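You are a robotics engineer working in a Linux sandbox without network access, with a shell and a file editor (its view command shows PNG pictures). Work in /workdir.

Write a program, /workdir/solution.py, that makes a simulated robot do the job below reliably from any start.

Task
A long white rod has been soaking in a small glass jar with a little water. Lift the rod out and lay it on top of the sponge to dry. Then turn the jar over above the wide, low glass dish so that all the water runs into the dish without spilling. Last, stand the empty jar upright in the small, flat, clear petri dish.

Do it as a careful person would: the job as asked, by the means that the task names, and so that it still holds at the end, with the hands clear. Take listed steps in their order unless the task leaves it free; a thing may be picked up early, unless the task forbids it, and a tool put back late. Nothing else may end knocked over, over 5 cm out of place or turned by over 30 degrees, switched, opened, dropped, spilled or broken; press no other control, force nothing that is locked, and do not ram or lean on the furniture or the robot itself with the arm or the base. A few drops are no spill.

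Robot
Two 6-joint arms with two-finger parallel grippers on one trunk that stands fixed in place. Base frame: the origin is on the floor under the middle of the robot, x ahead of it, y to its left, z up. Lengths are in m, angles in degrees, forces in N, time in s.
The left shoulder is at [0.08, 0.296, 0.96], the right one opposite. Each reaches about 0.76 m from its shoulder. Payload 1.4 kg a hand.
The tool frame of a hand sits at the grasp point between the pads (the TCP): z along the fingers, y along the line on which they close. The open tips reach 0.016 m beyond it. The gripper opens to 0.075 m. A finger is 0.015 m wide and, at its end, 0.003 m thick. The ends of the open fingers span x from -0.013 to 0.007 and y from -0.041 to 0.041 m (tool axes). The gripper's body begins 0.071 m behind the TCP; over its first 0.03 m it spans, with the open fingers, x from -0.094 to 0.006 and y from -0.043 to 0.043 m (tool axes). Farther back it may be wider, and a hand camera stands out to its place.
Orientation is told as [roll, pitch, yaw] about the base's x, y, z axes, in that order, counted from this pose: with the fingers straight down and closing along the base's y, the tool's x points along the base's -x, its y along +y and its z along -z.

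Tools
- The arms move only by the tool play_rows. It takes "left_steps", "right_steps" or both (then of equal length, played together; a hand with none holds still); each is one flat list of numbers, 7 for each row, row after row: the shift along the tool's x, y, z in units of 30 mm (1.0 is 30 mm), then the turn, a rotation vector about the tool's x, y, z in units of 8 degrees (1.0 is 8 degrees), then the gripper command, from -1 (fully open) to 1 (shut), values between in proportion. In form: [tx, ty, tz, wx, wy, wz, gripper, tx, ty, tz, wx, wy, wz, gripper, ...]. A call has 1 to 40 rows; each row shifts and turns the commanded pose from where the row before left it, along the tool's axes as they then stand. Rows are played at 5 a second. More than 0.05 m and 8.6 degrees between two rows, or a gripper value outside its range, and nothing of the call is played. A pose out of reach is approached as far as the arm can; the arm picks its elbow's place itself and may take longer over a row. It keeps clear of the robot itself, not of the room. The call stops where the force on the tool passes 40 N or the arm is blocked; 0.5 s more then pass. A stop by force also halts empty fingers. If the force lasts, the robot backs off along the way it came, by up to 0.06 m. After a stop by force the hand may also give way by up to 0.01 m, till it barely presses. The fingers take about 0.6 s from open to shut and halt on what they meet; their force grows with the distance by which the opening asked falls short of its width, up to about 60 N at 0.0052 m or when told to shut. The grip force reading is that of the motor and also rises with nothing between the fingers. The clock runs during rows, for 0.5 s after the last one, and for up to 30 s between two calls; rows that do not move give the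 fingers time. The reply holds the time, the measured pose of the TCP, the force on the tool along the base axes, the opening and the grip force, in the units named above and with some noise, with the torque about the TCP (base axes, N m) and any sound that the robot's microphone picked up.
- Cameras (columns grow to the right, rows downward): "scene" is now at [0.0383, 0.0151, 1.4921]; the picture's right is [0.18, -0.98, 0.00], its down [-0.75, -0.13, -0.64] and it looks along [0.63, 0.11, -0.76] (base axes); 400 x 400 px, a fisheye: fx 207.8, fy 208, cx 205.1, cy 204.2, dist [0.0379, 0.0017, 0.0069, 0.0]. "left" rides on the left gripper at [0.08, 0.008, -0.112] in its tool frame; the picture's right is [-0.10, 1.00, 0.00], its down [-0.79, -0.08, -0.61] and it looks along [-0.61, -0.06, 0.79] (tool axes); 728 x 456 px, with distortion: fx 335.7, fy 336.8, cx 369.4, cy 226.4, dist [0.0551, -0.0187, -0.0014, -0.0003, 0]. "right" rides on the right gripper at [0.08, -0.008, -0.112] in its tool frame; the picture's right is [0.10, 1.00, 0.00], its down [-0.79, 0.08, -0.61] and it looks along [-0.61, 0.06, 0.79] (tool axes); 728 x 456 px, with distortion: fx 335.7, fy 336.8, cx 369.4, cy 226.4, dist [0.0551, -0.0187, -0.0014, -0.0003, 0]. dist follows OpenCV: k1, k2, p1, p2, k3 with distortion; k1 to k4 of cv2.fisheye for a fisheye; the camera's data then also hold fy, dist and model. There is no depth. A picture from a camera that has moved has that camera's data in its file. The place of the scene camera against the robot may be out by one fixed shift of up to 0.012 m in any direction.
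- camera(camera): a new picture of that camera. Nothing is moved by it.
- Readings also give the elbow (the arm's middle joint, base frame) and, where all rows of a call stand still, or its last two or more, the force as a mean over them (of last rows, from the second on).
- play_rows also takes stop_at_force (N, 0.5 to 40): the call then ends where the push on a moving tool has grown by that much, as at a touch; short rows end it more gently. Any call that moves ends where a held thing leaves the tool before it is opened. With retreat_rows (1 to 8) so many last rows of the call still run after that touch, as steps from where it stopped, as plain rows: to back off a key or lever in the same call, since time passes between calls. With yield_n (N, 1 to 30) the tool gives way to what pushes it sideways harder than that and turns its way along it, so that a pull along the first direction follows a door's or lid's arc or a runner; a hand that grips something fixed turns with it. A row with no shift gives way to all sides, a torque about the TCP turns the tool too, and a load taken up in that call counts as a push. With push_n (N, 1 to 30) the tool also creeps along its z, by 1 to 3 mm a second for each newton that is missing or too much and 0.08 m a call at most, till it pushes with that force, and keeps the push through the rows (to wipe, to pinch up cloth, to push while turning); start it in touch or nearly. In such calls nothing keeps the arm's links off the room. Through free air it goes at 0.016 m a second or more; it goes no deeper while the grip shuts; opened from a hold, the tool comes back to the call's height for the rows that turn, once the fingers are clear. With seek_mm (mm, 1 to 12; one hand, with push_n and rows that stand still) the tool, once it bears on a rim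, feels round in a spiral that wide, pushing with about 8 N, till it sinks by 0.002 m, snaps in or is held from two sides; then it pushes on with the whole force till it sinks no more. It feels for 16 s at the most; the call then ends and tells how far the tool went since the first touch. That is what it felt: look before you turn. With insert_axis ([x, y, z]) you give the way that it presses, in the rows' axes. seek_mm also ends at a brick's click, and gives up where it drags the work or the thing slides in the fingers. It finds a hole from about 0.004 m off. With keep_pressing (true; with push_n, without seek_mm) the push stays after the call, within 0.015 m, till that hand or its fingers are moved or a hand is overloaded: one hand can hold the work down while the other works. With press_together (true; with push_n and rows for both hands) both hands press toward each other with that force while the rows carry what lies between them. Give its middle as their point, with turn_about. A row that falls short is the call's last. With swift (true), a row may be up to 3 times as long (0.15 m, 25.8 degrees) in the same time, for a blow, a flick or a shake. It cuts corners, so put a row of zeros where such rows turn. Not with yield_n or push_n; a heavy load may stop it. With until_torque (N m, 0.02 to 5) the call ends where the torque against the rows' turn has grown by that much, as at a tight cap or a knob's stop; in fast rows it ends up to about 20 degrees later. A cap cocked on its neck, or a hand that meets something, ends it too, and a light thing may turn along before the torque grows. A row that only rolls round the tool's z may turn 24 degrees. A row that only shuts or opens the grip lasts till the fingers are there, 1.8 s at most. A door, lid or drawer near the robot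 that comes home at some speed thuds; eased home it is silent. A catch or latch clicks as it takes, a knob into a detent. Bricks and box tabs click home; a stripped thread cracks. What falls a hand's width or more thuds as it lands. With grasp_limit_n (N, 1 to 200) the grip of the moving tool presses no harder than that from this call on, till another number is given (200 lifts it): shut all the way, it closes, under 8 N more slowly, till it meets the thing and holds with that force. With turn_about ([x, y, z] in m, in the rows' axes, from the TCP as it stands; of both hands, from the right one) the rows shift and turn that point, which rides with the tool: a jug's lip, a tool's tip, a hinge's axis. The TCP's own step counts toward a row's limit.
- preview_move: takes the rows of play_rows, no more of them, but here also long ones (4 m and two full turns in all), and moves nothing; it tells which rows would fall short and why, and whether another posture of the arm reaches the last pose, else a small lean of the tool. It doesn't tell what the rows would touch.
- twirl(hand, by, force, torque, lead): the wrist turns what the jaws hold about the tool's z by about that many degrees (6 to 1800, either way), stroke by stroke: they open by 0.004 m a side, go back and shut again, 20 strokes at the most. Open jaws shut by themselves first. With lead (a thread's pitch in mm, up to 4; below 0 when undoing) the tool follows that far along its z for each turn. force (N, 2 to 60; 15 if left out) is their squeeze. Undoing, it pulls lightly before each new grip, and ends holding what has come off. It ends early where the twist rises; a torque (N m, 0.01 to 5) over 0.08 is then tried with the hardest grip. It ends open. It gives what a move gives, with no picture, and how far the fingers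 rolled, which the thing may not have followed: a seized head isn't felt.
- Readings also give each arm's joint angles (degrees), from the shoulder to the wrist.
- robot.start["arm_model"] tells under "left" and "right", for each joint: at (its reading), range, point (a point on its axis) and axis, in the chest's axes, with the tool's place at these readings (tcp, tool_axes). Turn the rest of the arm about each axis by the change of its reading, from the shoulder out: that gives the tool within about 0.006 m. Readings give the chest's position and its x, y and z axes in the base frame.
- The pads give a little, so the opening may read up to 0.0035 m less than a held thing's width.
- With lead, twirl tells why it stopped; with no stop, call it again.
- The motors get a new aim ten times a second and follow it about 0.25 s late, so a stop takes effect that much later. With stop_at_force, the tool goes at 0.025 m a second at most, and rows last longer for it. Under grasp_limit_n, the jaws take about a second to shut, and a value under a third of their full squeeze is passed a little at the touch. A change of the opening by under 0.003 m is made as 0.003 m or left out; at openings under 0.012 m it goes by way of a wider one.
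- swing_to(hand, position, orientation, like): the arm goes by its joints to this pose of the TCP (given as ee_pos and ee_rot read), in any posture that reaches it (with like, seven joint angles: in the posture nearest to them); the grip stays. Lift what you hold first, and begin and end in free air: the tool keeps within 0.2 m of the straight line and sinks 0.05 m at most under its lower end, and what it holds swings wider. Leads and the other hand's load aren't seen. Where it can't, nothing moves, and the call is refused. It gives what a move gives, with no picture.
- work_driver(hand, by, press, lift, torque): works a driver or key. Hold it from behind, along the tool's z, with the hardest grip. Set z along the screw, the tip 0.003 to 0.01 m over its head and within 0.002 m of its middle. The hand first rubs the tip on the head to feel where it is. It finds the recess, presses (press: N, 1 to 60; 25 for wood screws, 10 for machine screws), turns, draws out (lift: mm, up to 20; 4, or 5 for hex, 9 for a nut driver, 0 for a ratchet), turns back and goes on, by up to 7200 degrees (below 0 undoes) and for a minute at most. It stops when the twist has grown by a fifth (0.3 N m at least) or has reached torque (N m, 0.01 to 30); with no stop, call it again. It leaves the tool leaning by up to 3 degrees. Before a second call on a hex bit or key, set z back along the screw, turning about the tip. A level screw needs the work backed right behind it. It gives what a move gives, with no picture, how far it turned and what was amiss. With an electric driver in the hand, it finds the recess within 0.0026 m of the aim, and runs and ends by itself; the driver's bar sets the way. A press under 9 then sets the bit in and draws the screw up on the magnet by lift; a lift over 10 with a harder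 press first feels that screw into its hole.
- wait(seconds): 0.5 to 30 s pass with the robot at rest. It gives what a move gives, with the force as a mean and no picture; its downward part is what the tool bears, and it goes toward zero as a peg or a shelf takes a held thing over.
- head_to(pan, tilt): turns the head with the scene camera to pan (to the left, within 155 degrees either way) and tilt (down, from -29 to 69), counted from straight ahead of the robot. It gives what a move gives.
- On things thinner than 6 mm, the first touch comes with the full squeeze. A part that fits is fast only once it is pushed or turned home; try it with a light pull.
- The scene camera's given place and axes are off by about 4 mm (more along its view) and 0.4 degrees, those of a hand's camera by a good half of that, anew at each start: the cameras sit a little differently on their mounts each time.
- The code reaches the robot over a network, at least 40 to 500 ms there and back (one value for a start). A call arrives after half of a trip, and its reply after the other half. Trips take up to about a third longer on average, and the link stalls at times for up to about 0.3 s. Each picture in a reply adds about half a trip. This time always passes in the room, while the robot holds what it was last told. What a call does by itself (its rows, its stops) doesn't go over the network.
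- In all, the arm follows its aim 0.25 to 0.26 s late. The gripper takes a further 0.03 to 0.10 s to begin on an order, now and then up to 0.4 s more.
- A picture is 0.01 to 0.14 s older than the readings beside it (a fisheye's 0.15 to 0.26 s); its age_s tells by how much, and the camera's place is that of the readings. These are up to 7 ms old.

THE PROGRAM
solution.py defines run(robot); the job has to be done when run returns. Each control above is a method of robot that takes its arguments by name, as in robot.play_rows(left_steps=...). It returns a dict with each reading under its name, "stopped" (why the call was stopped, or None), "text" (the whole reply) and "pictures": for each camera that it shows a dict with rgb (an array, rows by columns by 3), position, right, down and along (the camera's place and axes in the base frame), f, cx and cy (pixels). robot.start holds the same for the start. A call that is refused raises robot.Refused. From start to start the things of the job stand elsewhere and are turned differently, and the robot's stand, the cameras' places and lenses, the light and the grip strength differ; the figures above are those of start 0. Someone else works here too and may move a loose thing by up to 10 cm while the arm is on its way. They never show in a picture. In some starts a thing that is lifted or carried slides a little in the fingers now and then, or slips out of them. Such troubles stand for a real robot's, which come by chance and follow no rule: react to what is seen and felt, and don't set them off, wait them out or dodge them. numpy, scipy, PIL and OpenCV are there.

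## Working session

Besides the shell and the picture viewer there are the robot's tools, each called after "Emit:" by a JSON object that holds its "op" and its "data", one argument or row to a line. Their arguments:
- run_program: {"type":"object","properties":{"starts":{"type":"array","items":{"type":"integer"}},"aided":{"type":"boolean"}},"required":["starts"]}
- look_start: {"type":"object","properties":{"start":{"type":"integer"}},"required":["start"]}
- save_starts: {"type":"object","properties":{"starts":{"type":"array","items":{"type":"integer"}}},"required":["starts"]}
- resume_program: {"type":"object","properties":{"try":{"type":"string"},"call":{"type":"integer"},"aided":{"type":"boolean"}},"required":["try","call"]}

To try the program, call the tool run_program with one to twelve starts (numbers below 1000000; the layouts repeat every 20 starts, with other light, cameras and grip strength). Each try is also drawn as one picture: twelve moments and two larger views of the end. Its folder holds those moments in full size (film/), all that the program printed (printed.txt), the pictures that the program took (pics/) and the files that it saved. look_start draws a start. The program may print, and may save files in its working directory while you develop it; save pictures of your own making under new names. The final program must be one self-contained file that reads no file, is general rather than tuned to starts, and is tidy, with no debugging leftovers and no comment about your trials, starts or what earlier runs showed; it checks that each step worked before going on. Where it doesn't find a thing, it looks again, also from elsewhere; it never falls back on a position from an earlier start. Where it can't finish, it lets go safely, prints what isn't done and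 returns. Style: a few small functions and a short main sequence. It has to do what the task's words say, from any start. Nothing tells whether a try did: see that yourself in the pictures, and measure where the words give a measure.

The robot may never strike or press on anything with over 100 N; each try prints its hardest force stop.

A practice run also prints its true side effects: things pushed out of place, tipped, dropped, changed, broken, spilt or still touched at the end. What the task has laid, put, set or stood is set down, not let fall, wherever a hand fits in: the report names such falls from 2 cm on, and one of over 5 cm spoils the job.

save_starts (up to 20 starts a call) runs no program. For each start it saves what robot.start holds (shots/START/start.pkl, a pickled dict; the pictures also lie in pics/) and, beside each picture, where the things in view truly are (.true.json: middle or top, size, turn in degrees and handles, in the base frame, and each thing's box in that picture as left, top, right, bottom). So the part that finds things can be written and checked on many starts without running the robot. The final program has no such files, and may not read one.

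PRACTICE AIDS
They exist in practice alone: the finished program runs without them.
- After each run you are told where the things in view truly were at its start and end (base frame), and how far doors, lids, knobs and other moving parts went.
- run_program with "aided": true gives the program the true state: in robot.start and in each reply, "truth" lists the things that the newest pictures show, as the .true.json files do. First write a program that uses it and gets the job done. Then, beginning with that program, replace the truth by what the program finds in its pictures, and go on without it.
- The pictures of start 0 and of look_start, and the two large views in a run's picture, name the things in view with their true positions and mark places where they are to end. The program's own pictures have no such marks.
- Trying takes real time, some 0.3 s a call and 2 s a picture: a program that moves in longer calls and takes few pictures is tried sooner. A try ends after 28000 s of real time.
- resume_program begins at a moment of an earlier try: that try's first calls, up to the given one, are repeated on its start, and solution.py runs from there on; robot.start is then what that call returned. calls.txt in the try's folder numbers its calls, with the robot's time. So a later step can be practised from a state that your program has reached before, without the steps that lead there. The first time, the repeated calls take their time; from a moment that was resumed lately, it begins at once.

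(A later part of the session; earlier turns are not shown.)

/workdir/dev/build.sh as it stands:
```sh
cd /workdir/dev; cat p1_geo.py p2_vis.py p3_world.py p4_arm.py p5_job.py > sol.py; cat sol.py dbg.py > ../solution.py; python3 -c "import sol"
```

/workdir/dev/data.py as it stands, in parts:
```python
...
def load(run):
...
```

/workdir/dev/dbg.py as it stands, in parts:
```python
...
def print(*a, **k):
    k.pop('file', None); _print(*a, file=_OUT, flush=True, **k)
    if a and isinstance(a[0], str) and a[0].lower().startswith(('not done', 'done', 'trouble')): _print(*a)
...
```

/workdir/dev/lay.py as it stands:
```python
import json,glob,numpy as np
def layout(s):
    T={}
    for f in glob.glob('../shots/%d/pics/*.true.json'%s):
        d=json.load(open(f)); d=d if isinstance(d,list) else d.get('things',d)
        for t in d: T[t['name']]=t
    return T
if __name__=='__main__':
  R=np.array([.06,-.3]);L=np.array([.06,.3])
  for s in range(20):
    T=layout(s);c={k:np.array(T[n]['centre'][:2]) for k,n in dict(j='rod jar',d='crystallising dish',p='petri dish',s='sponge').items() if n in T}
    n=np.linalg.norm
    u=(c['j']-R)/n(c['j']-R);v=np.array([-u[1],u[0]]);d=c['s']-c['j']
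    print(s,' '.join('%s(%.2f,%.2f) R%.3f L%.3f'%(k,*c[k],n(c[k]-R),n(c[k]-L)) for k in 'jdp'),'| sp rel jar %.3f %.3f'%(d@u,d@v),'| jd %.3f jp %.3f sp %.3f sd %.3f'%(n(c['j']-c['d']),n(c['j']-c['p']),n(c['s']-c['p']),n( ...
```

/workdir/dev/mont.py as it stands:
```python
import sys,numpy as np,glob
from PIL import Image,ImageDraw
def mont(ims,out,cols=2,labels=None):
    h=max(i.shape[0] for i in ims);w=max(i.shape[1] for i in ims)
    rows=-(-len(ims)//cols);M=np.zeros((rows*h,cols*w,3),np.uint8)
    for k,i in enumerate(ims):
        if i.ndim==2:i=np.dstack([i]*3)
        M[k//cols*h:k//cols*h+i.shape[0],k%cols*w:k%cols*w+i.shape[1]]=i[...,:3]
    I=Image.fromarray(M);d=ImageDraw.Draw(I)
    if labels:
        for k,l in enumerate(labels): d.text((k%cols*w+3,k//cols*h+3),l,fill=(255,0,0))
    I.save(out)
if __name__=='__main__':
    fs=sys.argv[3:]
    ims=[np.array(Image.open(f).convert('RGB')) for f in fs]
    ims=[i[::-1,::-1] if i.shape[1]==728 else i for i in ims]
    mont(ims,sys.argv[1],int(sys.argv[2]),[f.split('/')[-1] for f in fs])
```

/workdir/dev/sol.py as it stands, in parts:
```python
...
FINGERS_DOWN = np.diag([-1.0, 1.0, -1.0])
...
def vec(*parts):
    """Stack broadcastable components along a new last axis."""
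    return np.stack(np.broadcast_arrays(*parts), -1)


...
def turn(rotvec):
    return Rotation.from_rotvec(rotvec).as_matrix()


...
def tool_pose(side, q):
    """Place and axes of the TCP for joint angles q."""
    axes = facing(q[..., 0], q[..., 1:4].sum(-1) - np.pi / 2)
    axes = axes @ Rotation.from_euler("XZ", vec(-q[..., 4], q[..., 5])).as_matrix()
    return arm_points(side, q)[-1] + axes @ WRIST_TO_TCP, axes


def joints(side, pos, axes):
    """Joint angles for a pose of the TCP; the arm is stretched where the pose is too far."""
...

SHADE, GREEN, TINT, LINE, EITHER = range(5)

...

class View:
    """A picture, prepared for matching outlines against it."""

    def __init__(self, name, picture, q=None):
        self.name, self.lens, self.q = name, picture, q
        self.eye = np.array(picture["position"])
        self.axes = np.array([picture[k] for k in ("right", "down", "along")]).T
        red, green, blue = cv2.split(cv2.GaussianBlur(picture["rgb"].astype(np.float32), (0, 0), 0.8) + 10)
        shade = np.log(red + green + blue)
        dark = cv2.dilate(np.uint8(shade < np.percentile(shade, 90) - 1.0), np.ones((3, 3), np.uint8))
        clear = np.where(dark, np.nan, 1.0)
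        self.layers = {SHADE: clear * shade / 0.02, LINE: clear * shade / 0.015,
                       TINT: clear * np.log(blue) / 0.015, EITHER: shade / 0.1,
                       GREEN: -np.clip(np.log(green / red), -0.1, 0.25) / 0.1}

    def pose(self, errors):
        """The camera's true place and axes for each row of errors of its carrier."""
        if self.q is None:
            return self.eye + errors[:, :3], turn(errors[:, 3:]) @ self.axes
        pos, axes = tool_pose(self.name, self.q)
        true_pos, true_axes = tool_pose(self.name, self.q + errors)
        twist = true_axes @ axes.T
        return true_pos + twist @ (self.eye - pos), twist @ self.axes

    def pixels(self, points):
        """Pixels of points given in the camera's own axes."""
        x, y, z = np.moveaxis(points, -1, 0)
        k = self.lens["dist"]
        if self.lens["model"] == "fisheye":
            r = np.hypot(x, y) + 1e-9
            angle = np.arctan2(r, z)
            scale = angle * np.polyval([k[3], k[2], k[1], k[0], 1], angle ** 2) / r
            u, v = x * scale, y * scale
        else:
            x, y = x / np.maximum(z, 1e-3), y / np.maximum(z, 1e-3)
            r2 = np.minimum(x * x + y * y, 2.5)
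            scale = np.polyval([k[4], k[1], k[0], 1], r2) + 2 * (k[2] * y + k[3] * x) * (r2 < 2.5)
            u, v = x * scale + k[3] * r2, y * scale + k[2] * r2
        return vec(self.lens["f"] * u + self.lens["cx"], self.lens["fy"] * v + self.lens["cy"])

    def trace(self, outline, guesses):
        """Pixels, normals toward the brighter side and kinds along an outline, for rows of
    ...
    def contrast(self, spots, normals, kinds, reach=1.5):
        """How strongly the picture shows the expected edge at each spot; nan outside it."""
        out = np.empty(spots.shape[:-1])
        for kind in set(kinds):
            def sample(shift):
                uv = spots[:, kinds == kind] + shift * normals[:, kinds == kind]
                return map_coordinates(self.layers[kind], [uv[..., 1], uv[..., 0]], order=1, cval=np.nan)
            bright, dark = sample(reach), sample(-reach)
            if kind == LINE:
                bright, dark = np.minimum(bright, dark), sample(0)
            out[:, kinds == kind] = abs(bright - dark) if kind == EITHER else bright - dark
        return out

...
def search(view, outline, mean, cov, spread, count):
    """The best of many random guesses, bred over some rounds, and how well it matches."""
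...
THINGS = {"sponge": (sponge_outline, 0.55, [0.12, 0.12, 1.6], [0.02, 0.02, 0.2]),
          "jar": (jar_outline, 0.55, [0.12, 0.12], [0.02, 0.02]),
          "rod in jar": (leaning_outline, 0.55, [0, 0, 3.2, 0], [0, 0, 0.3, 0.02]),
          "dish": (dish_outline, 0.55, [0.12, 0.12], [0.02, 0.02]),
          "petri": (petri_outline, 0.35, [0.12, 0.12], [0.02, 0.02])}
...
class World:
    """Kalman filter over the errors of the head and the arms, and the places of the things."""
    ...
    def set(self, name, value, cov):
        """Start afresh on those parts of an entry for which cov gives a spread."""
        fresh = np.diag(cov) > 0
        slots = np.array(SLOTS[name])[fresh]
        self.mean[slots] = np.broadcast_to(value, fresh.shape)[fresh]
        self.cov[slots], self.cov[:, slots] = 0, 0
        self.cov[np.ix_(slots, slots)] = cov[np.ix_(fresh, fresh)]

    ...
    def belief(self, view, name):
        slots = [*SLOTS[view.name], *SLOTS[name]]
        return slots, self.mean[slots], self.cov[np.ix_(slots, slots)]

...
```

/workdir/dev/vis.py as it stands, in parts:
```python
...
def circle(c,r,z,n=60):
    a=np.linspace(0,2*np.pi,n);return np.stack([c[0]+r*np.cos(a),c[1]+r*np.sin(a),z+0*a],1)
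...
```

View /tmp/m1.png

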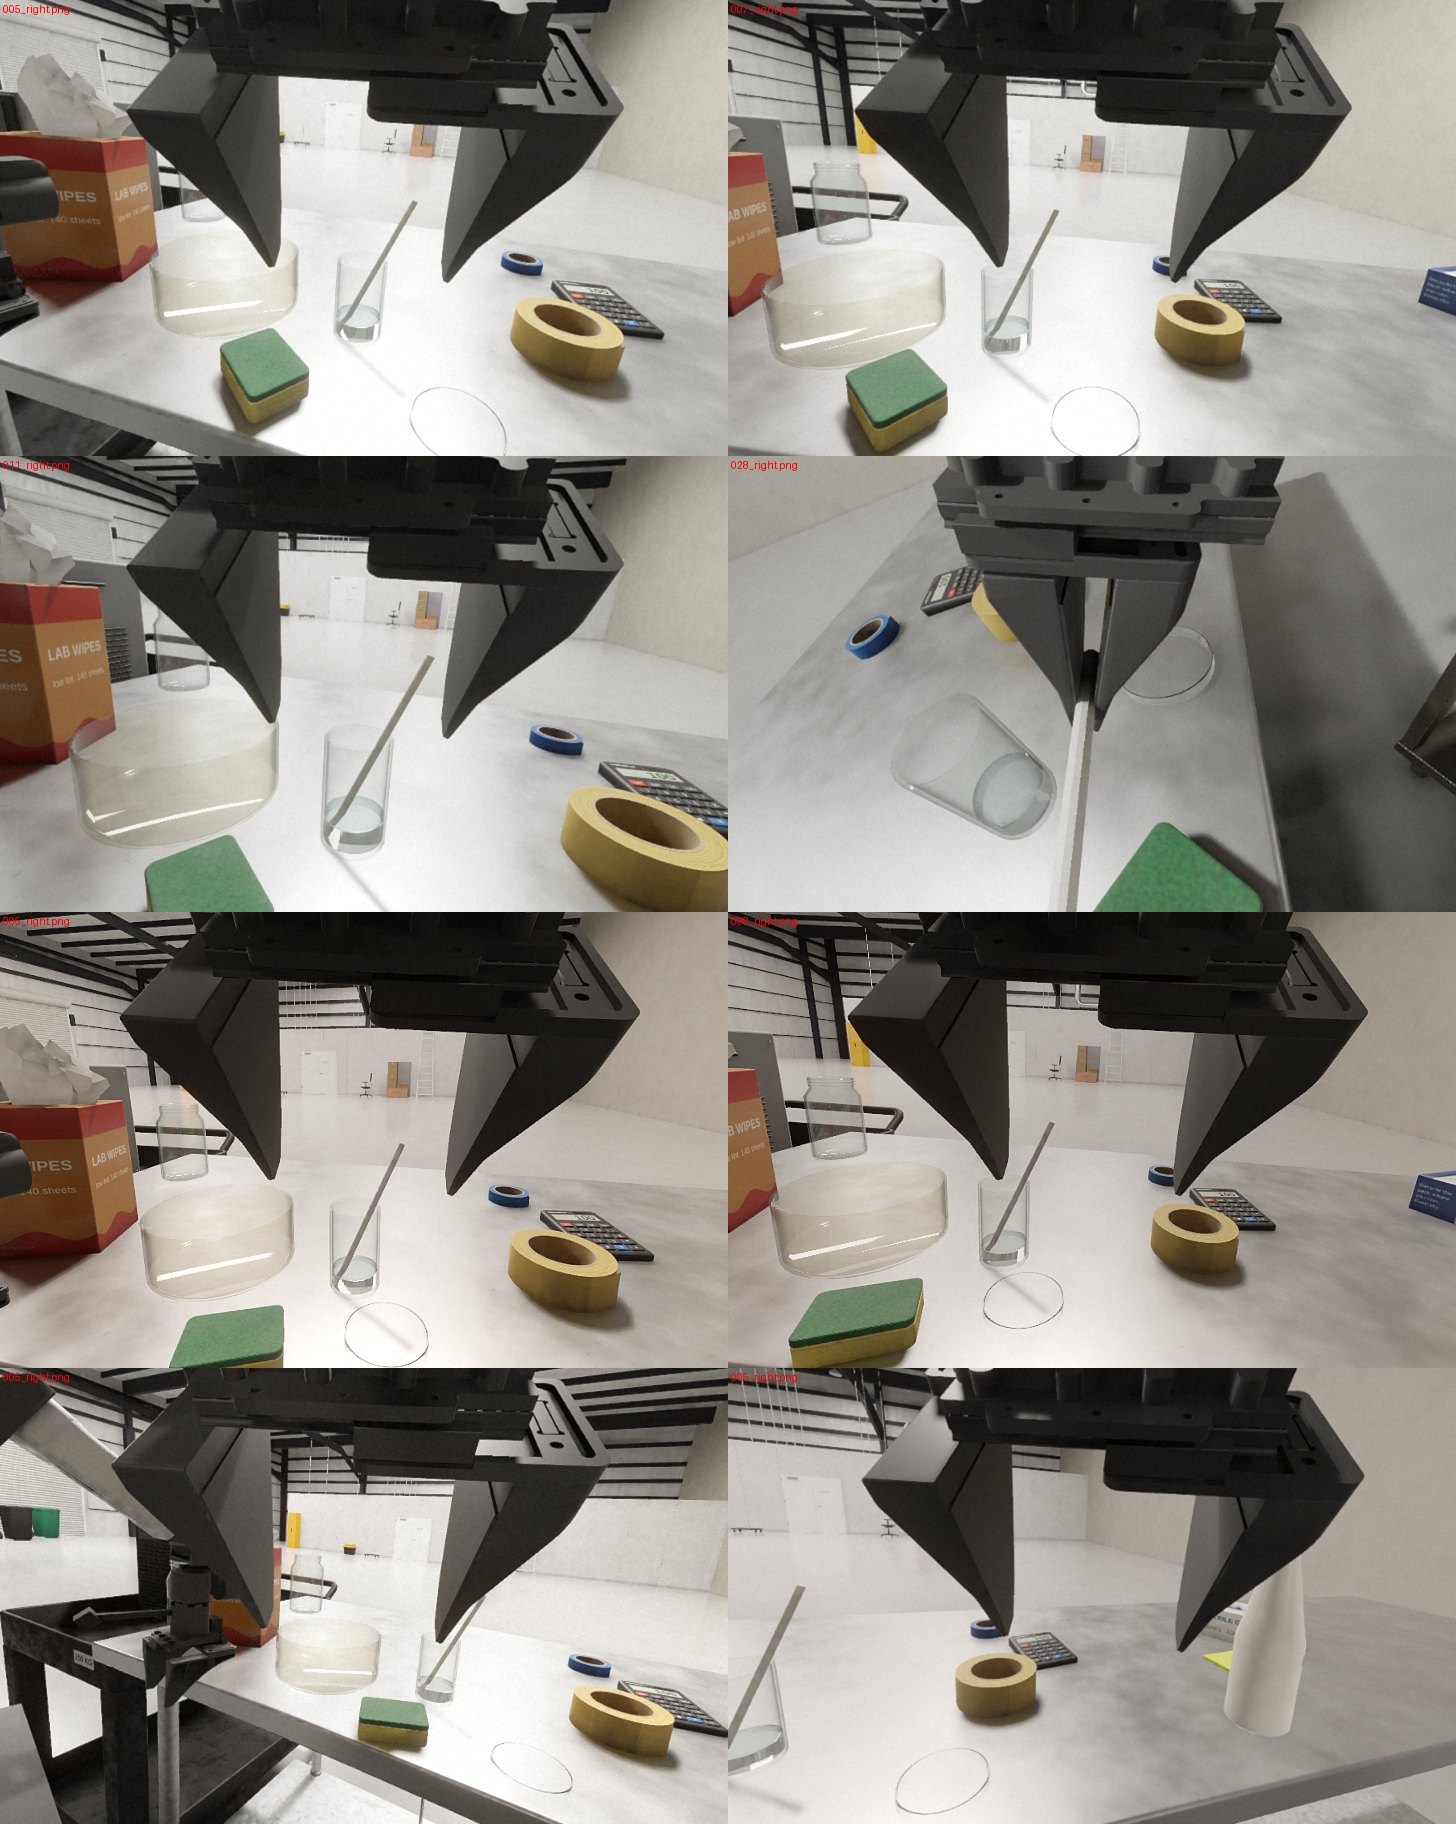

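View /tmp/m2.png

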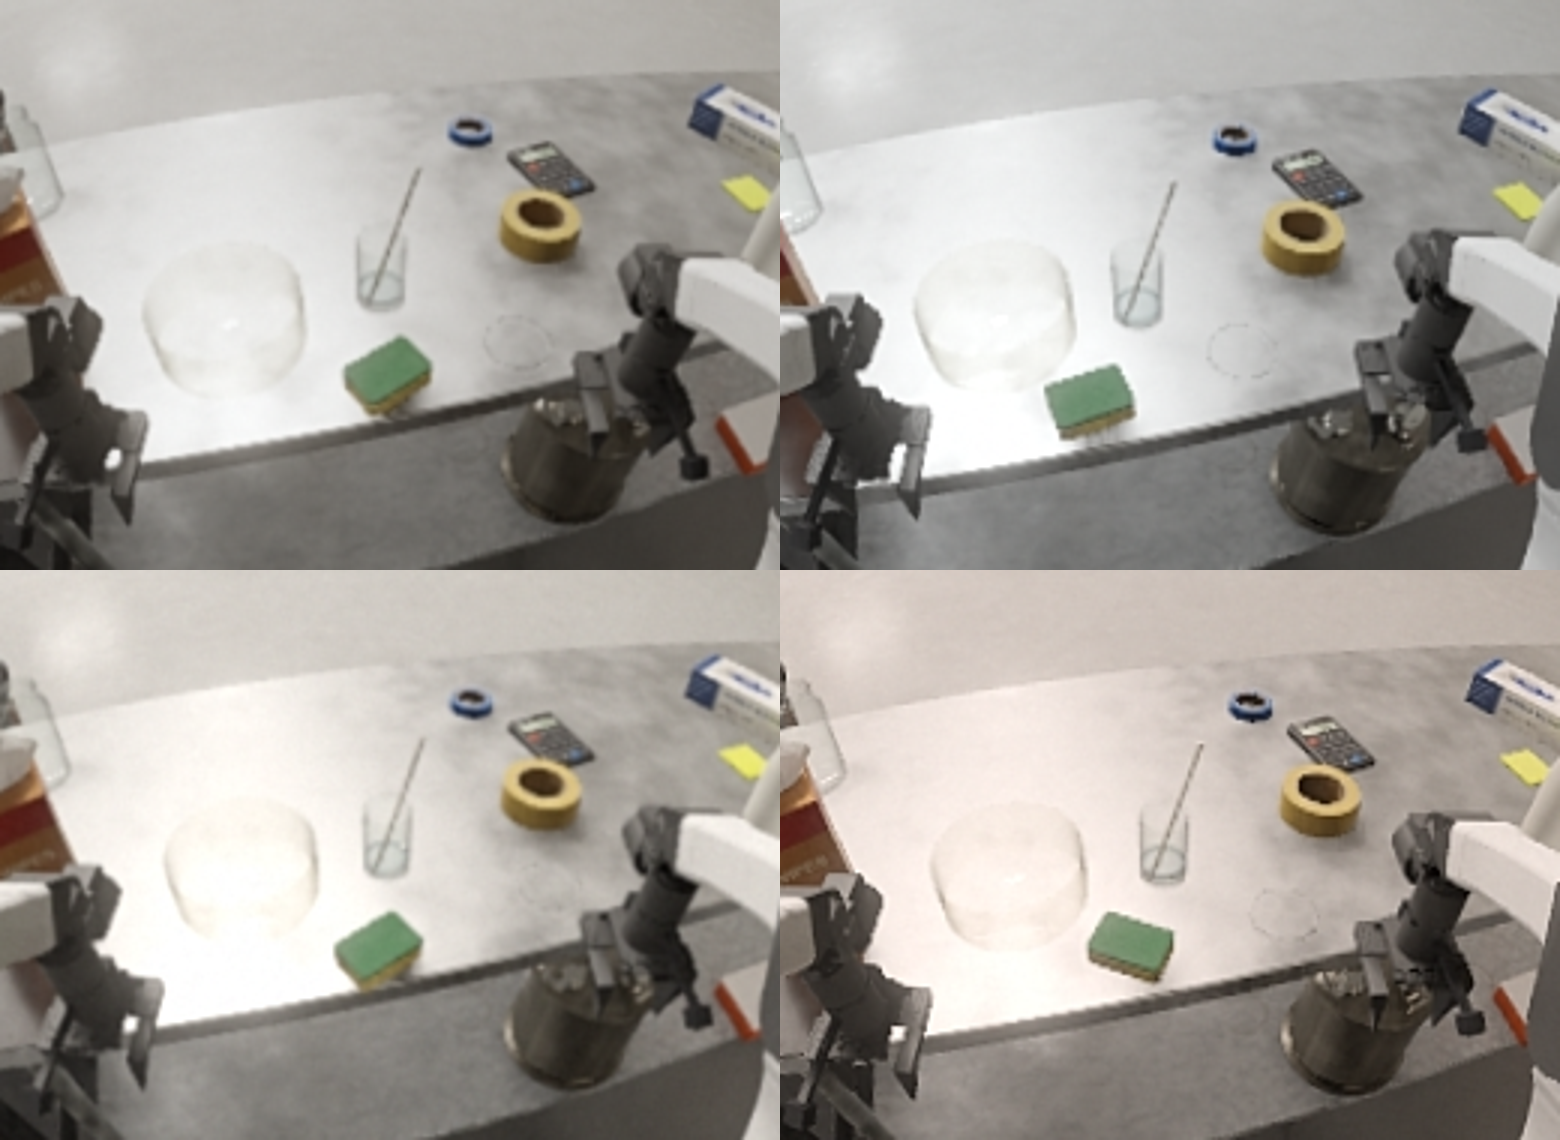

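```bash
cd /workdir/dev; nproc; mkdir -p old; cp p?_*.py old/; python - <<'E'
s=open('p2_vis.py').read()
a=s.index('class View:'); b=s.index('    def pixels(')
s=s[:a]+'''class View:
    """A picture, prepared for matching outlines against it."""

    def __init__(self, name, picture, q=None):
        self.name, self.lens, self.q = name, picture, q
        self.eye = self.pivot = np.array(picture["position"])
        self.axes = np.array([picture[k] for k in ("right", "down", "along")]).T
        rgb = cv2.GaussianBlur(picture["rgb"].astype(np.float32), (0, 0), 0.8) + 10
        rgb /= np.percentile(rgb, 90, axis=(0, 1)).astype(np.float32)
        shade, square = np.log(rgb.mean(2)), np.ones((3, 3), np.uint8)
        solid = cv2.dilate(np.uint8((shade < -1.0) | (rgb.min(2) < 0.75 * rgb.max(2))), square)
        clear = np.where(solid, np.nan, 1.0)
        self.layers = {SHADE: clear * shade / 0.02, TINT: clear * np.log(rgb[..., 2]) / 0.015, EITHER: shade / 0.1,
                       GREEN: -np.clip(np.log(rgb[..., 1] / rgb[..., 0]), -0.1, 0.25) / 0.1,
                       LINE: clear * shade / 0.015, FAT_LINE: clear * cv2.erode(shade, square, iterations=3) / 0.03}

    def pose(self, errors):
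        """The camera's true place and axes for each row of errors of its carrier."""
        if self.q is None:
            pivot, place, twist = self.pivot, self.pivot + errors[:, :3], turn(errors[:, 3:])
        else:
            (pivot, axes), (place, true_axes) = (tool_pose(self.name, q) for q in (self.q, self.q + errors))
            twist = true_axes @ axes.T
        return place + twist @ (self.eye - pivot), twist @ self.axes

'''+s[b:]
s=s.replace("SHADE, GREEN, TINT, LINE, EITHER = range(5)","SHADE, GREEN, TINT, LINE, FAT_LINE, EITHER = range(6)")
s=s.replace('''        for kind in set(kinds):
            def sample(shift):
                uv = spots[:, kinds == kind] + shift * normals[:, kinds == kind]
                return map_coordinates(self.layers[kind], [uv[..., 1], uv[..., 0]], order=1, cval=np.nan)
            bright, dark = sample(reach), sample(-reach)
''','''        for kind in set(kinds):
            layer, step = (FAT_LINE, 2.5 * reach) if kind == LINE and reach > 2 else (kind, reach)

            def sample(shift):
                uv = spots[:, kinds == kind] + shift * normals[:, kinds == kind]
                return map_coordinates(self.layers[layer], [uv[..., 1], uv[..., 0]], order=1, cval=np.nan)
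            bright, dark = sample(step), sample(-step)
''')
open('p2_vis.py','w').write(s)
E
sh build.sh
cat > ds.py <<'E'
"""records: one per picture of the logged runs"""
import pickle,glob,re,numpy as np,sol
from sol import *
from lay import layout
NM={'sponge':'sponge','jar':'rod jar','dish':'crystallising dish','petri':'petri dish'}
def records(d):
    st,L=pickle.load(open(d+'/log.pkl','rb')); s=int(d.split('start')[1]); T=layout(s%20)
    q={};gap={}
    def note(r):
        for side in ('left','right'):
            if side+'_ee_pos' in r:
                axes=Rotation.from_euler("xyz",r[side+"_ee_rot"],degrees=True).as_matrix()@FINGERS_DOWN
                q[side]=joints(side,np.array(r[side+"_ee_pos"]),axes);gap[side]=r[side+'_finger_gap']
    note(st)
    for i,e in enumerate(L):
        note(e['reply'])
        if e['name']=='camera':
            c=e['args']['camera']; nxt=L[min(i+1,len(L)-1)]
            yield dict(run=d,n=e['n'],cam=c,pic=e['reply']['pictures'][c],q=q.get(c),gap=dict(gap),stack=e['stack'],mean=e['mean'],cov=e['cov'],mean2=nxt['mean'],cov2=nxt['cov'],T={k:np.array(T[n]['centre'][:2]) for k,n in NM.items()},truth=e['reply'].get('truth'))
def world(r,after=False):
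    w=World();k=len(r['mean']);w.mean[:k]=r['mean2' if after else 'mean'];w.cov[:k,:k]=r['cov2' if after else 'cov'];return w
E
cat > ev1.py <<'E'
import sys,os
os.environ['OMP_NUM_THREADS']='1';os.environ['OPENBLAS_NUM_THREADS']='1'
from ds import *
from multiprocessing import Pool
def one(d):
    out=[]
    for r in records(d):
        if 'survey' not in r['stack']: continue
        v=View(r['cam'],r['pic'],r['q']);w=world(r);row='%s %d %s'%(d.split('/')[-1],r['n'],r['cam'])
        for name in NM:
            outline,enough,spread,sigma=THINGS[name]
            slots,mean,cov=w.belief(v,name)
            mean[6:8]=[.6,0];cov[6:]=0;cov[:,6:]=0;cov+=np.eye(len(cov))*1e-10
            g,sc=search(v,outline,mean,cov,[.25,.42,*spread[2:]],40000)
            err=np.linalg.norm(g[6:8]-r['T'][name])
            row+=' | %s %.2f %s'%(name[:3],sc,'ok ' if err<.05 else 'BAD')
        out.append(row)
    return out
if __name__=='__main__':
    for o in Pool().map(one,sorted(glob.glob('../runs/028*')+glob.glob('../runs/027_start1[0459]'))): print('\n'.join(o))
E
time python ev1.py
```

```text
2
027_start10 2 scene | spo 0.94 ok  | jar 0.91 ok  | dis 0.98 ok  | pet -0.14 BAD
027_start10 4 right | spo 0.90 ok  | jar 0.84 ok  | dis 0.99 ok  | pet 0.33 ok 
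027_start10 6 right | spo 0.95 ok  | jar 0.81 ok  | dis 1.00 ok  | pet 0.78 ok 
027_start14 2 scene | spo 0.91 ok  | jar 0.88 ok  | dis 0.97 ok  | pet -0.01 BAD
027_start14 4 right | spo 0.90 ok  | jar 0.82 ok  | dis 0.86 ok  | pet 0.39 ok 
027_start14 6 right | spo 0.91 ok  | jar 0.80 ok  | dis 0.89 ok  | pet 0.66 ok 
027_start15 2 scene | spo 0.89 ok  | jar 0.88 ok  | dis 0.95 ok  | pet -0.03 BAD
027_start15 4 right | spo 0.85 ok  | jar 0.79 ok  | dis 0.90 ok  | pet 0.61 ok 
027_start19 2 scene | spo 0.97 ok  | jar 0.88 ok  | dis 0.99 ok  | pet -0.10 BAD
027_start19 4 right | spo 0.90 ok  | jar 0.77 ok  | dis 1.00 ok  | pet 0.68 ok 
028_start21 2 scene | spo 0.94 ok  | jar 0.91 ok  | dis 0.98 ok  | pet -0.04 BAD
028_start21 4 right | spo 0.88 ok  | jar 0.83 ok  | dis 0.95 ok  | pet 0.57 ok 
028_start21 6 right | spo 0.87 ok  | jar 0.85 ok  | dis 0.97 ok  | pet 0.86 ok 
028_start25 2 scene | spo 0.97 ok  | jar 0.91 ok  | dis 0.98 ok  | pet -0.17 BAD
028_start25 4 right | spo 0.79 ok  | jar 0.81 ok  | dis 0.99 ok  | pet 0.22 ok 
028_start25 6 right | spo 0.88 ok  | jar 0.85 ok  | dis 0.99 ok  | pet 0.78 ok 
028_start28 2 scene | spo 0.97 ok  | jar 0.91 ok  | dis 0.99 ok  | pet -0.02 BAD
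028_start28 4 right | spo 0.76 ok  | jar 0.59 ok  | dis 0.80 ok  | pet 0.38 ok 
028_start28 6 right | spo 0.86 ok  | jar 0.87 ok  | dis 1.00 ok  | pet 0.79 ok 
028_start29 2 scene | spo 0.92 ok  | jar 0.89 ok  | dis 0.95 ok  | pet -0.12 BAD
028_start29 4 right | spo 0.80 ok  | jar 0.95 ok  | dis 1.00 ok  | pet 0.72 ok 
028_start30 2 scene | spo 0.90 ok  | jar 0.92 ok  | dis 0.98 ok  | pet 0.04 BAD
028_start30 4 right | spo 0.90 ok  | jar 0.85 ok  | dis 0.92 ok  | pet 0.48 ok 
028_start30 6 right | spo 0.94 ok  | jar 0.86 ok  | dis 1.00 ok  | pet 0.82 ok 
028_start31 2 scene | spo 0.92 ok  | jar 0.91 BAD | dis 0.92 ok  | pet -0.03 BAD
028_start31 4 right | spo 0.35 BAD | jar 0.60 ok  | dis 0.52 BAD | pet 0.63 ok 
028_start31 6 right | spo 0.39 BAD | jar 0.52 BAD | dis 0.45 BAD | pet 0.15 BAD
028_start32 2 scene | spo 0.96 ok  | jar 0.90 ok  | dis 0.97 ok  | pet -0.07 BAD
028_start32 4 right | spo 0.79 ok  | jar 0.79 ok  | dis 0.96 ok  | pet 0.41 ok 
028_start32 6 right | spo 0.94 ok  | jar 0.85 ok  | dis 1.00 ok  | pet 0.77 ok 
028_start33 2 scene | spo 0.98 ok  | jar 0.89 ok  | dis 0.89 ok  | pet -0.01 BAD
028_start33 4 right | spo 0.92 ok  | jar 0.76 ok  | dis 0.97 ok  | pet 0.51 ok 
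028_start33 6 right | spo 0.95 ok  | jar 0.88 ok  | dis 0.73 ok  | pet 0.66 ok 
028_start34 2 scene | spo 0.88 ok  | jar 0.90 ok  | dis 0.98 ok  | pet 0.05 BAD
028_start34 4 right | spo 0.90 ok  | jar 0.85 ok  | dis 0.95 ok  | pet 0.61 ok 
028_start34 6 right | spo 0.90 ok  | jar 0.81 ok  | dis 0.90 ok  | pet 0.73 ok 
028_start35 2 scene | spo 0.89 ok  | jar 0.88 ok  | dis 0.92 ok  | pet -0.06 BAD
028_start35 4 right | spo 0.89 ok  | jar 0.76 ok  | dis 0.91 ok  | pet 0.58 ok 
028_start37 2 scene | spo 0.94 ok  | jar 0.91 ok  | dis 0.97 ok  | pet -0.12 BAD
028_start37 4 right | spo 0.69 ok  | jar 0.86 ok  | dis 0.99 ok  | pet 0.20 BAD
028_start37 6 right | spo 0.91 ok  | jar 0.83 ok  | dis 0.99 ok  | pet 0.64 ok 
028_start39 2 scene | spo 0.96 ok  | jar 0.84 ok  | dis 0.98 ok  | pet 0.04 BAD
028_start39 4 right | spo 0.87 ok  | jar 0.75 BAD | dis 0.99 ok  | pet 0.59 ok 
real	0m49.660s
user	1m35.964s
sys	0m0.908s
```

```bash
cd /workdir/dev; cat >> ds.py <<'E'
def draw(v,outline,g,im=None,col=(255,0,0),scale=1):
    im=np.ascontiguousarray(v.lens['rgb'] if im is None else im).copy()
    if im.shape[0]==v.lens['rgb'].shape[0] and scale>1: im=cv2.resize(im,None,fx=scale,fy=scale,interpolation=cv2.INTER_CUBIC)
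    for u in v.trace(outline,g[None])[0][0]:
        if np.isfinite(u).all() and abs(u).max()<1e4: cv2.circle(im,(int(round((u[0]+.5)*scale-.5)),int(round((u[1]+.5)*scale-.5))),1,col,-1)
    return im
def up(v,im): return im if v.name=='scene' else im[::-1,::-1]
E
python - <<'E'
from ds import *
from mont import mont
ims=[]
for d,n in (('028_start31',2),('028_start39',4)):
    r=next(r for r in records('../runs/'+d) if r['n']==n)
    v=View(r['cam'],r['pic'],r['q']);w=world(r)
    slots,mean,cov=w.belief(v,'jar')
    for c,sp in (([.6,0],[.25,.42]),(r['T']['jar'],[.04,.04])):
        mean[6:8]=c;cov[6:]=0;cov[:,6:]=0;cov+=np.eye(len(cov))*1e-10
        g,sc=search(v,jar_outline,mean,cov,sp,40000);print(g[6:],sc)
        print(v.contrast(*v.trace(jar_outline,g[None]))[0].round().astype(float).tolist())
        ims.append(up(v,draw(v,jar_outline,g,scale=2 if n==2 else 1)))
mont(ims,'/tmp/m1.png',2)
E
```

```text
[ 0.67760855 -0.38504211] 0.9126922666695997
[nan, 4.0, 4.0, 7.0, 10.0, 15.0, 22.0, 30.0, 36.0, 37.0, 30.0, 13.0, 1.0, -0.0, 2.0, 2.0, 1.0, 1.0, 2.0, 2.0, 4.0, 7.0, 11.0, 13.0, 12.0, 10.0, 10.0, 10.0, 12.0, 16.0, 2.0, 2.0, 2.0, 2.0, 2.0, 2.0, 1.0, 1.0, 1.0, 2.0, 2.0, 6.0, 8.0, 11.0, 14.0, 16.0, 15.0, 9.0, 5.0, 3.0, 2.0, 1.0, 1.0, 0.0, 19.0, 18.0, 16.0, 13.0, nan, nan, nan, nan, nan, nan, nan, nan, nan]
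[ 0.63801974 -0.02231666] 0.9005489258860258
[9.0, 9.0, 9.0, 9.0, 9.0, 8.0, 7.0, 7.0, 7.0, 7.0, 7.0, 7.0, 6.0, 5.0, 4.0, 4.0, 5.0, 7.0, 7.0, 7.0, 7.0, 7.0, 8.0, 8.0, 10.0, 11.0, 11.0, 10.0, 10.0, 11.0, 2.0, 3.0, 1.0, 1.0, 1.0, 1.0, 1.0, 1.0, 1.0, 1.0, 2.0, 1.0, 4.0, 2.0, -2.0, -3.0, 3.0, 5.0, 2.0, 1.0, 1.0, 3.0, 5.0, 4.0, 13.0, 14.0, 13.0, 11.0, 10.0, 9.0, 8.0, 8.0, 8.0, 8.0, 9.0, 10.0, 10.0]
[ 0.39047623 -0.0914742 ] 0.7495899954603246
[nan, nan, 7.0, 1.0, 3.0, nan, nan, nan, nan, nan, 0.0, 1.0, 1.0, 5.0, 2.0, 0.0, -0.0, 1.0, 20.0, 25.0, nan, 19.0, 8.0, 6.0, 5.0, 1.0, 1.0, 1.0, 1.0, 2.0, -0.0, 0.0, -0.0, 2.0, 8.0, 5.0, 4.0, 5.0, 6.0, 5.0, 1.0, 17.0, 10.0, 5.0, 3.0, 3.0, 4.0, 9.0, 15.0, 15.0, 2.0, -4.0, -2.0, 1.0, 1.0, 6.0, 5.0, 2.0, 2.0, 1.0, 1.0, 5.0, 7.0, 1.0, 1.0, 17.0, nan]
[ 0.58703045 -0.04919178] 0.6680225595102641
[12.0, 10.0, 8.0, 11.0, 6.0, 6.0, 5.0, 6.0, 5.0, 7.0, 6.0, 7.0, 7.0, 6.0, 6.0, nan, nan, nan, nan, nan, nan, nan, nan, 18.0, 3.0, 3.0, 2.0, 2.0, 2.0, 2.0, 2.0, 1.0, 1.0, nan, nan, nan, nan, nan, nan, nan, nan, -7.0, -15.0, 1.0, 12.0, 1.0, nan, nan, nan, nan, nan, nan, nan, nan, 8.0, 7.0, 6.0, 6.0, 5.0, 5.0, 4.0, 5.0, 6.0, 8.0, 10.0, 11.0, 12.0]
```

View /tmp/m1.png

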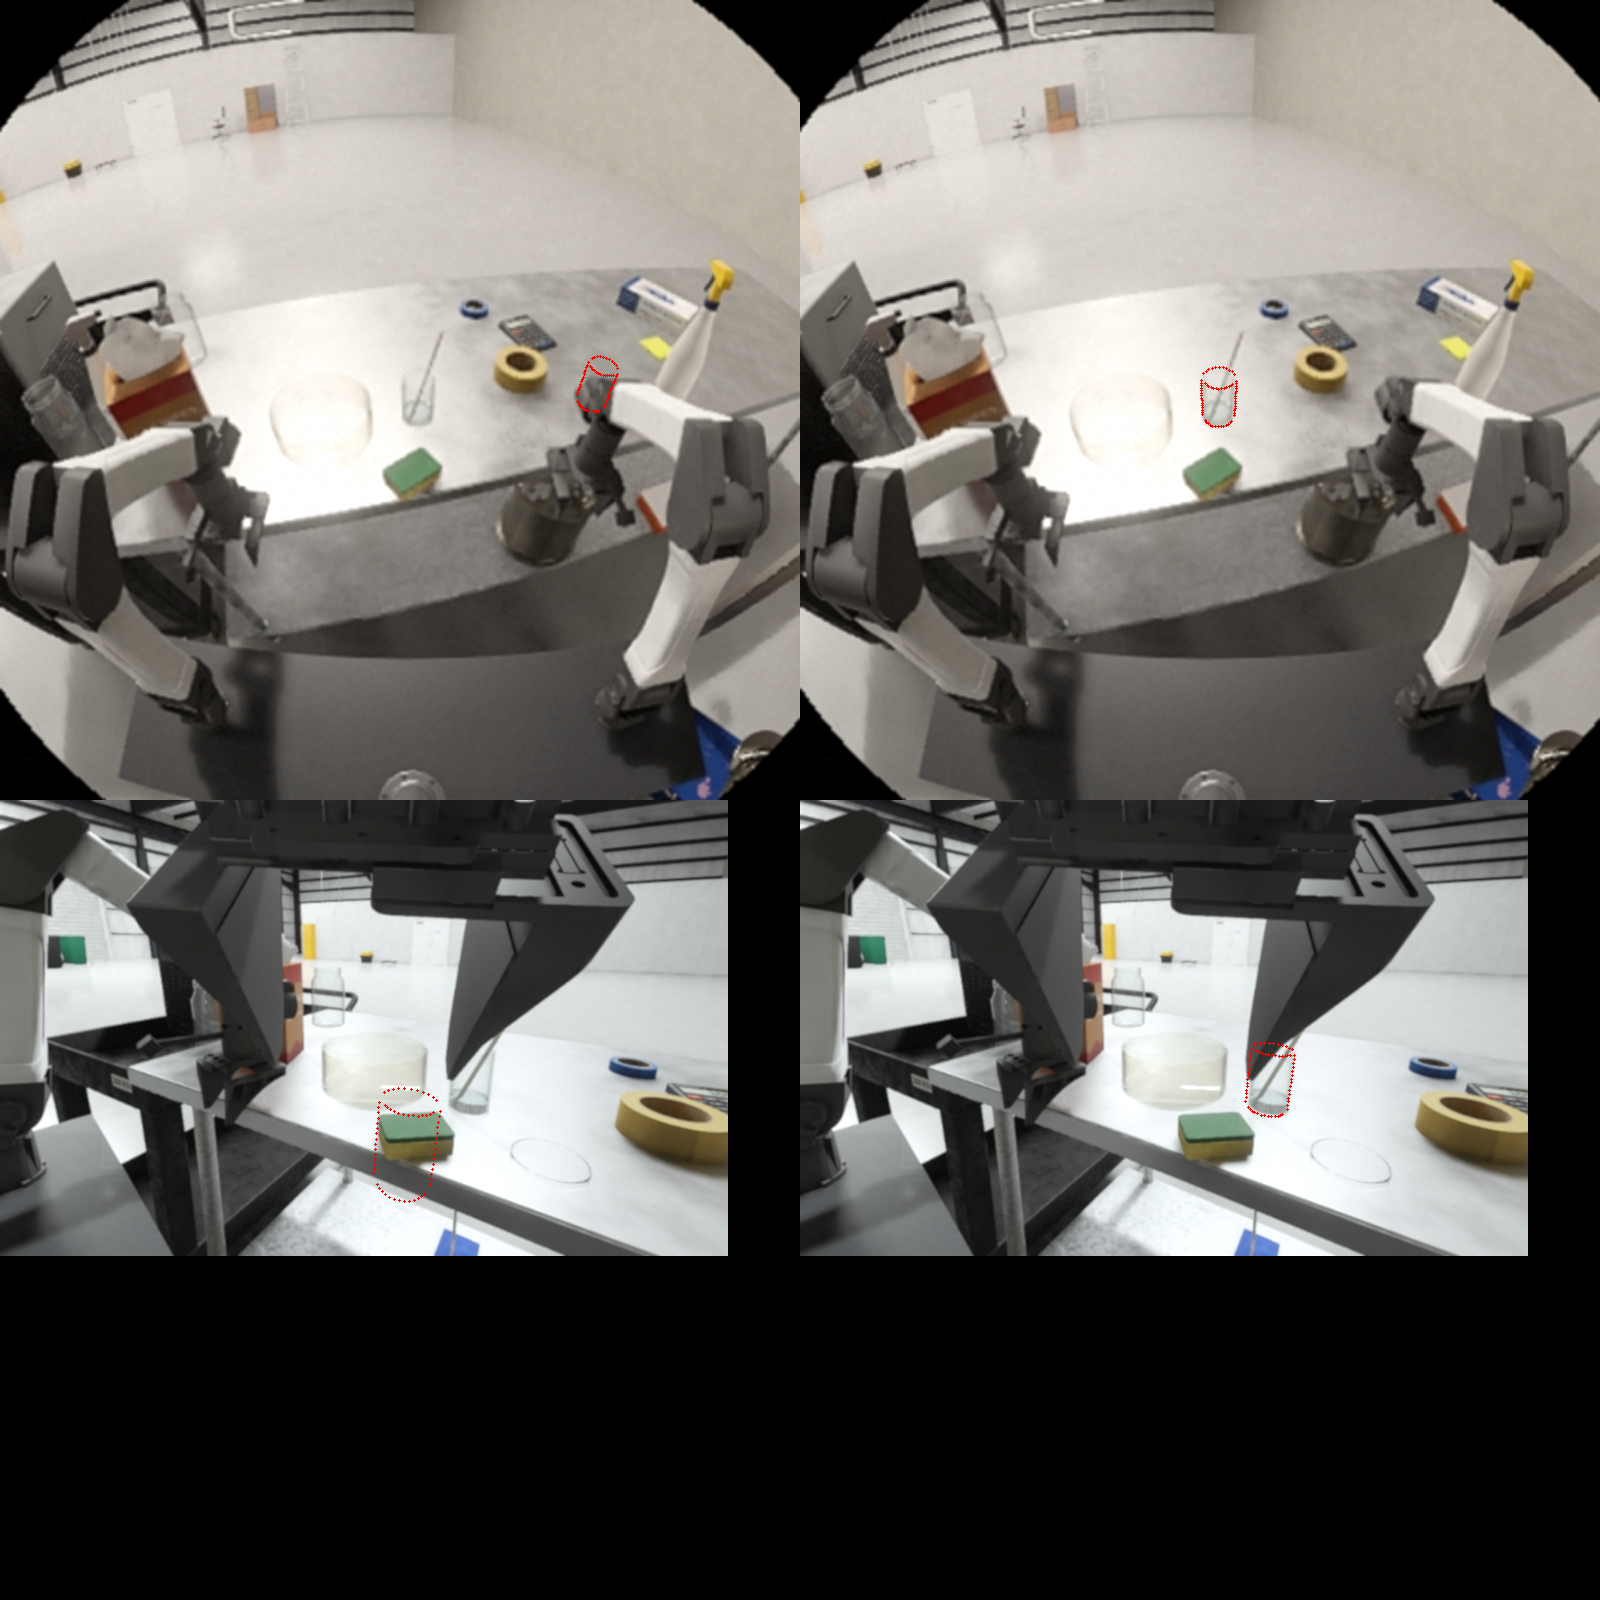

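```bash
cd /workdir/dev; cat > ev2.py <<'E'
import sys,os
os.environ['OMP_NUM_THREADS']='1';os.environ['OPENBLAS_NUM_THREADS']='1'
from ds import *
from multiprocessing import Pool
names=sys.argv[1].split(','); variants=sys.argv[2].split(',')
def variant(v,k):
    if k=='0': return
    rgb = cv2.GaussianBlur(v.lens["rgb"].astype(np.float32), (0, 0), 0.8) + 10
    rgb /= np.percentile(rgb, 90, axis=(0, 1)).astype(np.float32)
    shade=np.log(rgb.mean(2)); clear=np.where(np.isnan(v.layers[SHADE]),np.nan,1.0)
    sg={'1':3,'2':3,'3':5}[k]; sc={'1':0.015,'2':0.025,'3':0.03}[k]
    hp=lambda x:x-cv2.GaussianBlur(x,(0,0),sg)
    v.layers[SHADE]=clear*hp(shade)/sc; v.layers[TINT]=clear*hp(np.log(rgb[...,2]))/(sc*.75)
def one(d):
    out=[]
    for r in records(d):
        if not('survey' in r['stack'] or ('pick_jar' in r['stack'] and 'look' in r['stack'] and len([o for o in out if o[0]=='pick'])<1)): continue
        w=world(r)
        for k in variants:
          v=View(r['cam'],r['pic'],r['q']);variant(v,k)
          for name in names:
            outline,enough,spread,sigma=THINGS[name][:4]
            slots,mean,cov=w.belief(v,name)
            cov[6:]=0;cov[:,6:]=0;cov+=np.eye(len(cov))*1e-10
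            mean[6:8]=r['T'][name]
            g,ts=search(v,outline,mean,cov,[.025,.025,*spread[2:]],4000)
            m=v.match; v.match=lambda o,G,reach=1.5: m(o,G,reach)-(np.linalg.norm(G[:,6:8]-g[6:8],axis=1)<.05)
            mean[6:8]=[.6,0]
            g2,fs=search(v,outline,mean,cov,[.25,.42,*spread[2:]],20000); v.match=m
            out.append(('pick' if 'pick_jar' in r['stack'] else r['cam'],name,k,ts,fs))
    return out
if __name__=='__main__':
    R=sum(Pool(2).map(one,sorted(glob.glob('../runs/028_start[23][12457]')+glob.glob('../runs/027_start1[0346]'))),[])
    for key in sorted({r[:3] for r in R}):
        t=np.sort([r[3] for r in R if r[:3]==key]);f=np.sort([r[4] for r in R if r[:3]==key])
        print(key,len(t),'true low',t[:4].round(2),'med %.2f'%np.median(t),'false high',f[-4:].round(2),'med %.2f'%np.median(f))
E
time python ev2.py jar,dish 0,1,2,3
```

```text
('pick', 'dish', '0') 10 true low [0.33 0.88 0.96 0.96] med 0.96 false high [0.61 0.62 0.69 0.71] med 0.59
('pick', 'dish', '1') 10 true low [0.33 0.73 0.89 0.9 ] med 0.90 false high [0.62 0.62 0.67 0.67] med 0.61
('pick', 'dish', '2') 10 true low [0.32 0.69 0.83 0.83] med 0.85 false high [0.56 0.58 0.58 0.61] med 0.54
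('pick', 'dish', '3') 10 true low [0.31 0.76 0.89 0.89] med 0.89 false high [0.64 0.65 0.66 0.67] med 0.63
('pick', 'jar', '0') 10 true low [0.82 0.85 0.86 0.89] med 0.90 false high [0.61 0.64 0.71 0.71] med 0.58
('pick', 'jar', '1') 10 true low [0.73 0.76 0.82 0.83] med 0.84 false high [0.55 0.56 0.59 0.63] med 0.53
('pick', 'jar', '2') 10 true low [0.65 0.68 0.75 0.76] med 0.77 false high [0.5  0.5  0.51 0.6 ] med 0.46
('pick', 'jar', '3') 10 true low [0.69 0.72 0.76 0.77] med 0.79 false high [0.54 0.58 0.66 0.69] med 0.53
('right', 'dish', '0') 21 true low [0.   0.   0.73 0.87] med 0.95 false high [0.63 0.64 0.66 0.86] med 0.55
('right', 'dish', '1') 21 true low [0.   0.12 0.71 0.83] med 0.89 false high [0.72 0.74 0.75 0.86] med 0.58
('right', 'dish', '2') 21 true low [0.   0.13 0.67 0.77] med 0.83 false high [0.67 0.7  0.79 0.8 ] med 0.53
('right', 'dish', '3') 21 true low [0.   0.1  0.69 0.82] med 0.89 false high [0.7  0.72 0.74 0.9 ] med 0.51
('right', 'jar', '0') 21 true low [0.22 0.62 0.76 0.76] med 0.83 false high [0.75 0.76 0.78 0.83] med 0.59
('right', 'jar', '1') 21 true low [0.26 0.51 0.65 0.65] med 0.73 false high [0.6  0.6  0.61 0.64] med 0.52
('right', 'jar', '2') 21 true low [0.28 0.42 0.61 0.63] med 0.67 false high [0.56 0.57 0.58 0.62] med 0.47
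('right', 'jar', '3') 21 true low [0.27 0.5  0.55 0.65] med 0.71 false high [0.58 0.61 0.64 0.67] med 0.51
('scene', 'dish', '0') 11 true low [0.8  0.91 0.92 0.92] med 0.97 false high [0.67 0.67 0.68 0.76] med 0.63
('scene', 'dish', '1') 11 true low [0.82 0.87 0.88 0.92] med 0.94 false high [0.64 0.65 0.75 0.92] med 0.62
('scene', 'dish', '2') 11 true low [0.76 0.81 0.82 0.85] med 0.88 false high [0.66 0.78 0.87 0.87] med 0.57
('scene', 'dish', '3') 11 true low [0.74 0.83 0.84 0.87] med 0.90 false high [0.56 0.58 0.59 0.89] med 0.55
('scene', 'jar', '0') 11 true low [0.87 0.88 0.88 0.9 ] med 0.90 false high [0.91 0.91 0.91 0.94] med 0.84
('scene', 'jar', '1') 11 true low [0.82 0.82 0.83 0.86] med 0.86 false high [0.73 0.75 0.87 0.9 ] med 0.68
('scene', 'jar', '2') 11 true low [0.79 0.79 0.8  0.82] med 0.83 false high [0.58 0.59 0.65 0.86] med 0.55
('scene', 'jar', '3') 11 true low [0.8  0.8  0.81 0.83] med 0.83 false high [0.66 0.68 0.68 0.84] med 0.60
real	1m26.641s
user	2m46.710s
sys	0m2.378s
```

```bash
cd /workdir/dev; python - <<'E'
s=open('ev2.py').read()
a=s.index('def variant');b=s.index('def one')
s=s[:a]+'''def variant(v,k):
    if k[0]!='0':
        rgb = cv2.GaussianBlur(v.lens["rgb"].astype(np.float32), (0, 0), 0.8) + 10
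        rgb /= np.percentile(rgb, 90, axis=(0, 1)).astype(np.float32)
        shade=np.log(rgb.mean(2)); clear=np.where(np.isnan(v.layers[SHADE]),np.nan,1.0)
        sg={'1':3,'2':6}[k[0]]; sc={'1':0.015,'2':0.018}[k[0]]
        hp=lambda x:x-cv2.GaussianBlur(x,(0,0),sg)
        v.layers[SHADE]=clear*hp(shade)/sc; v.layers[TINT]=clear*hp(np.log(rgb[...,2]))/(sc*.75)
    if k[1]=='-': return
    lam={'a':4,'b':10}[k[1]]
    def match(outline,guesses,reach=1.5):
        out=[]
        for part in np.array_split(guesses,len(guesses)//2000+1):
            sp,n,kd=v.trace(outline,part)
            c=v.contrast(sp,n,kd,reach); t=np.nan_to_num(v.contrast(sp,vec(-n[...,1],n[...,0]),kd,reach))
            c=c*abs(c)/(c*c+lam*t*t+0.5)
            out.append(np.nansum(c,1)/np.maximum(np.isfinite(c).sum(1),0.85*c.shape[1]))
        return np.concatenate(out)
    v.match=match
'''+s[b:]
s=s.replace("mean[6:8]=r['T'][name]\n","mean[6:8]=r['T'][name]\n            if '31' in d and r['cam']!='scene' or '31' in d and 'pick_jar' in r['stack']: continue\n")
open('ev2.py','w').write(s)
E
time python ev2.py jar,dish 0-,0a,0b,2a
```

```text
('pick', 'dish', '0-') 9 true low [0.88 0.96 0.96 0.96] med 0.96 false high [0.61 0.62 0.69 0.71] med 0.60
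('pick', 'dish', '0a') 9 true low [0.74 0.84 0.84 0.85] med 0.86 false high [0.49 0.5  0.5  0.55] med 0.47
('pick', 'dish', '0b') 9 true low [0.68 0.77 0.78 0.79] med 0.79 false high [0.46 0.46 0.46 0.48] med 0.46
('pick', 'dish', '2a') 9 true low [0.69 0.78 0.81 0.82] med 0.82 false high [0.45 0.45 0.46 0.48] med 0.44
('pick', 'jar', '0-') 9 true low [0.85 0.86 0.89 0.9 ] med 0.90 false high [0.6  0.61 0.64 0.71] med 0.56
('pick', 'jar', '0a') 9 true low [0.72 0.75 0.79 0.79] med 0.79 false high [0.46 0.47 0.53 0.6 ] med 0.44
('pick', 'jar', '0b') 9 true low [0.67 0.7  0.73 0.74] med 0.74 false high [0.4  0.42 0.48 0.56] med 0.39
('pick', 'jar', '2a') 9 true low [0.66 0.72 0.74 0.75] med 0.75 false high [0.43 0.43 0.45 0.49] med 0.38
('right', 'dish', '0-') 19 true low [0.73 0.87 0.89 0.9 ] med 0.96 false high [0.63 0.64 0.66 0.86] med 0.56
('right', 'dish', '0a') 19 true low [0.67 0.76 0.77 0.8 ] med 0.83 false high [0.73 0.75 0.79 0.8 ] med 0.45
('right', 'dish', '0b') 19 true low [0.65 0.72 0.72 0.73] med 0.77 false high [0.69 0.72 0.73 0.76] med 0.41
('right', 'dish', '2a') 19 true low [0.65 0.73 0.74 0.76] med 0.80 false high [0.61 0.62 0.63 0.77] med 0.45
('right', 'jar', '0-') 19 true low [0.76 0.76 0.79 0.81] med 0.83 false high [0.75 0.76 0.78 0.83] med 0.59
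('right', 'jar', '0a') 19 true low [0.63 0.65 0.67 0.67] med 0.70 false high [0.55 0.61 0.64 0.68] med 0.46
('right', 'jar', '0b') 19 true low [0.6  0.61 0.63 0.64] med 0.67 false high [0.55 0.55 0.58 0.62] med 0.42
('right', 'jar', '2a') 19 true low [0.54 0.57 0.59 0.6 ] med 0.62 false high [0.45 0.45 0.48 0.49] med 0.42
('scene', 'dish', '0-') 11 true low [0.8  0.91 0.92 0.92] med 0.97 false high [0.67 0.67 0.68 0.76] med 0.63
('scene', 'dish', '0a') 11 true low [0.61 0.73 0.77 0.77] med 0.80 false high [0.42 0.57 0.73 0.78] med 0.41
('scene', 'dish', '0b') 11 true low [0.55 0.68 0.69 0.71] med 0.72 false high [0.67 0.68 0.72 0.72] med 0.48
('scene', 'dish', '2a') 11 true low [0.6  0.73 0.76 0.78] med 0.79 false high [0.47 0.48 0.69 0.77] med 0.45
('scene', 'jar', '0-') 11 true low [0.87 0.88 0.88 0.9 ] med 0.90 false high [0.91 0.91 0.91 0.94] med 0.84
('scene', 'jar', '0a') 11 true low [0.7  0.7  0.71 0.71] med 0.72 false high [0.7  0.71 0.71 0.73] med 0.62
('scene', 'jar', '0b') 11 true low [0.65 0.65 0.66 0.66] med 0.66 false high [0.65 0.65 0.68 0.69] med 0.64
('scene', 'jar', '2a') 11 true low [0.66 0.68 0.68 0.69] med 0.69 false high [0.66 0.68 0.68 0.7 ] med 0.63
real	1m57.914s
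user	3m45.872s
sys	0m2.423s
```

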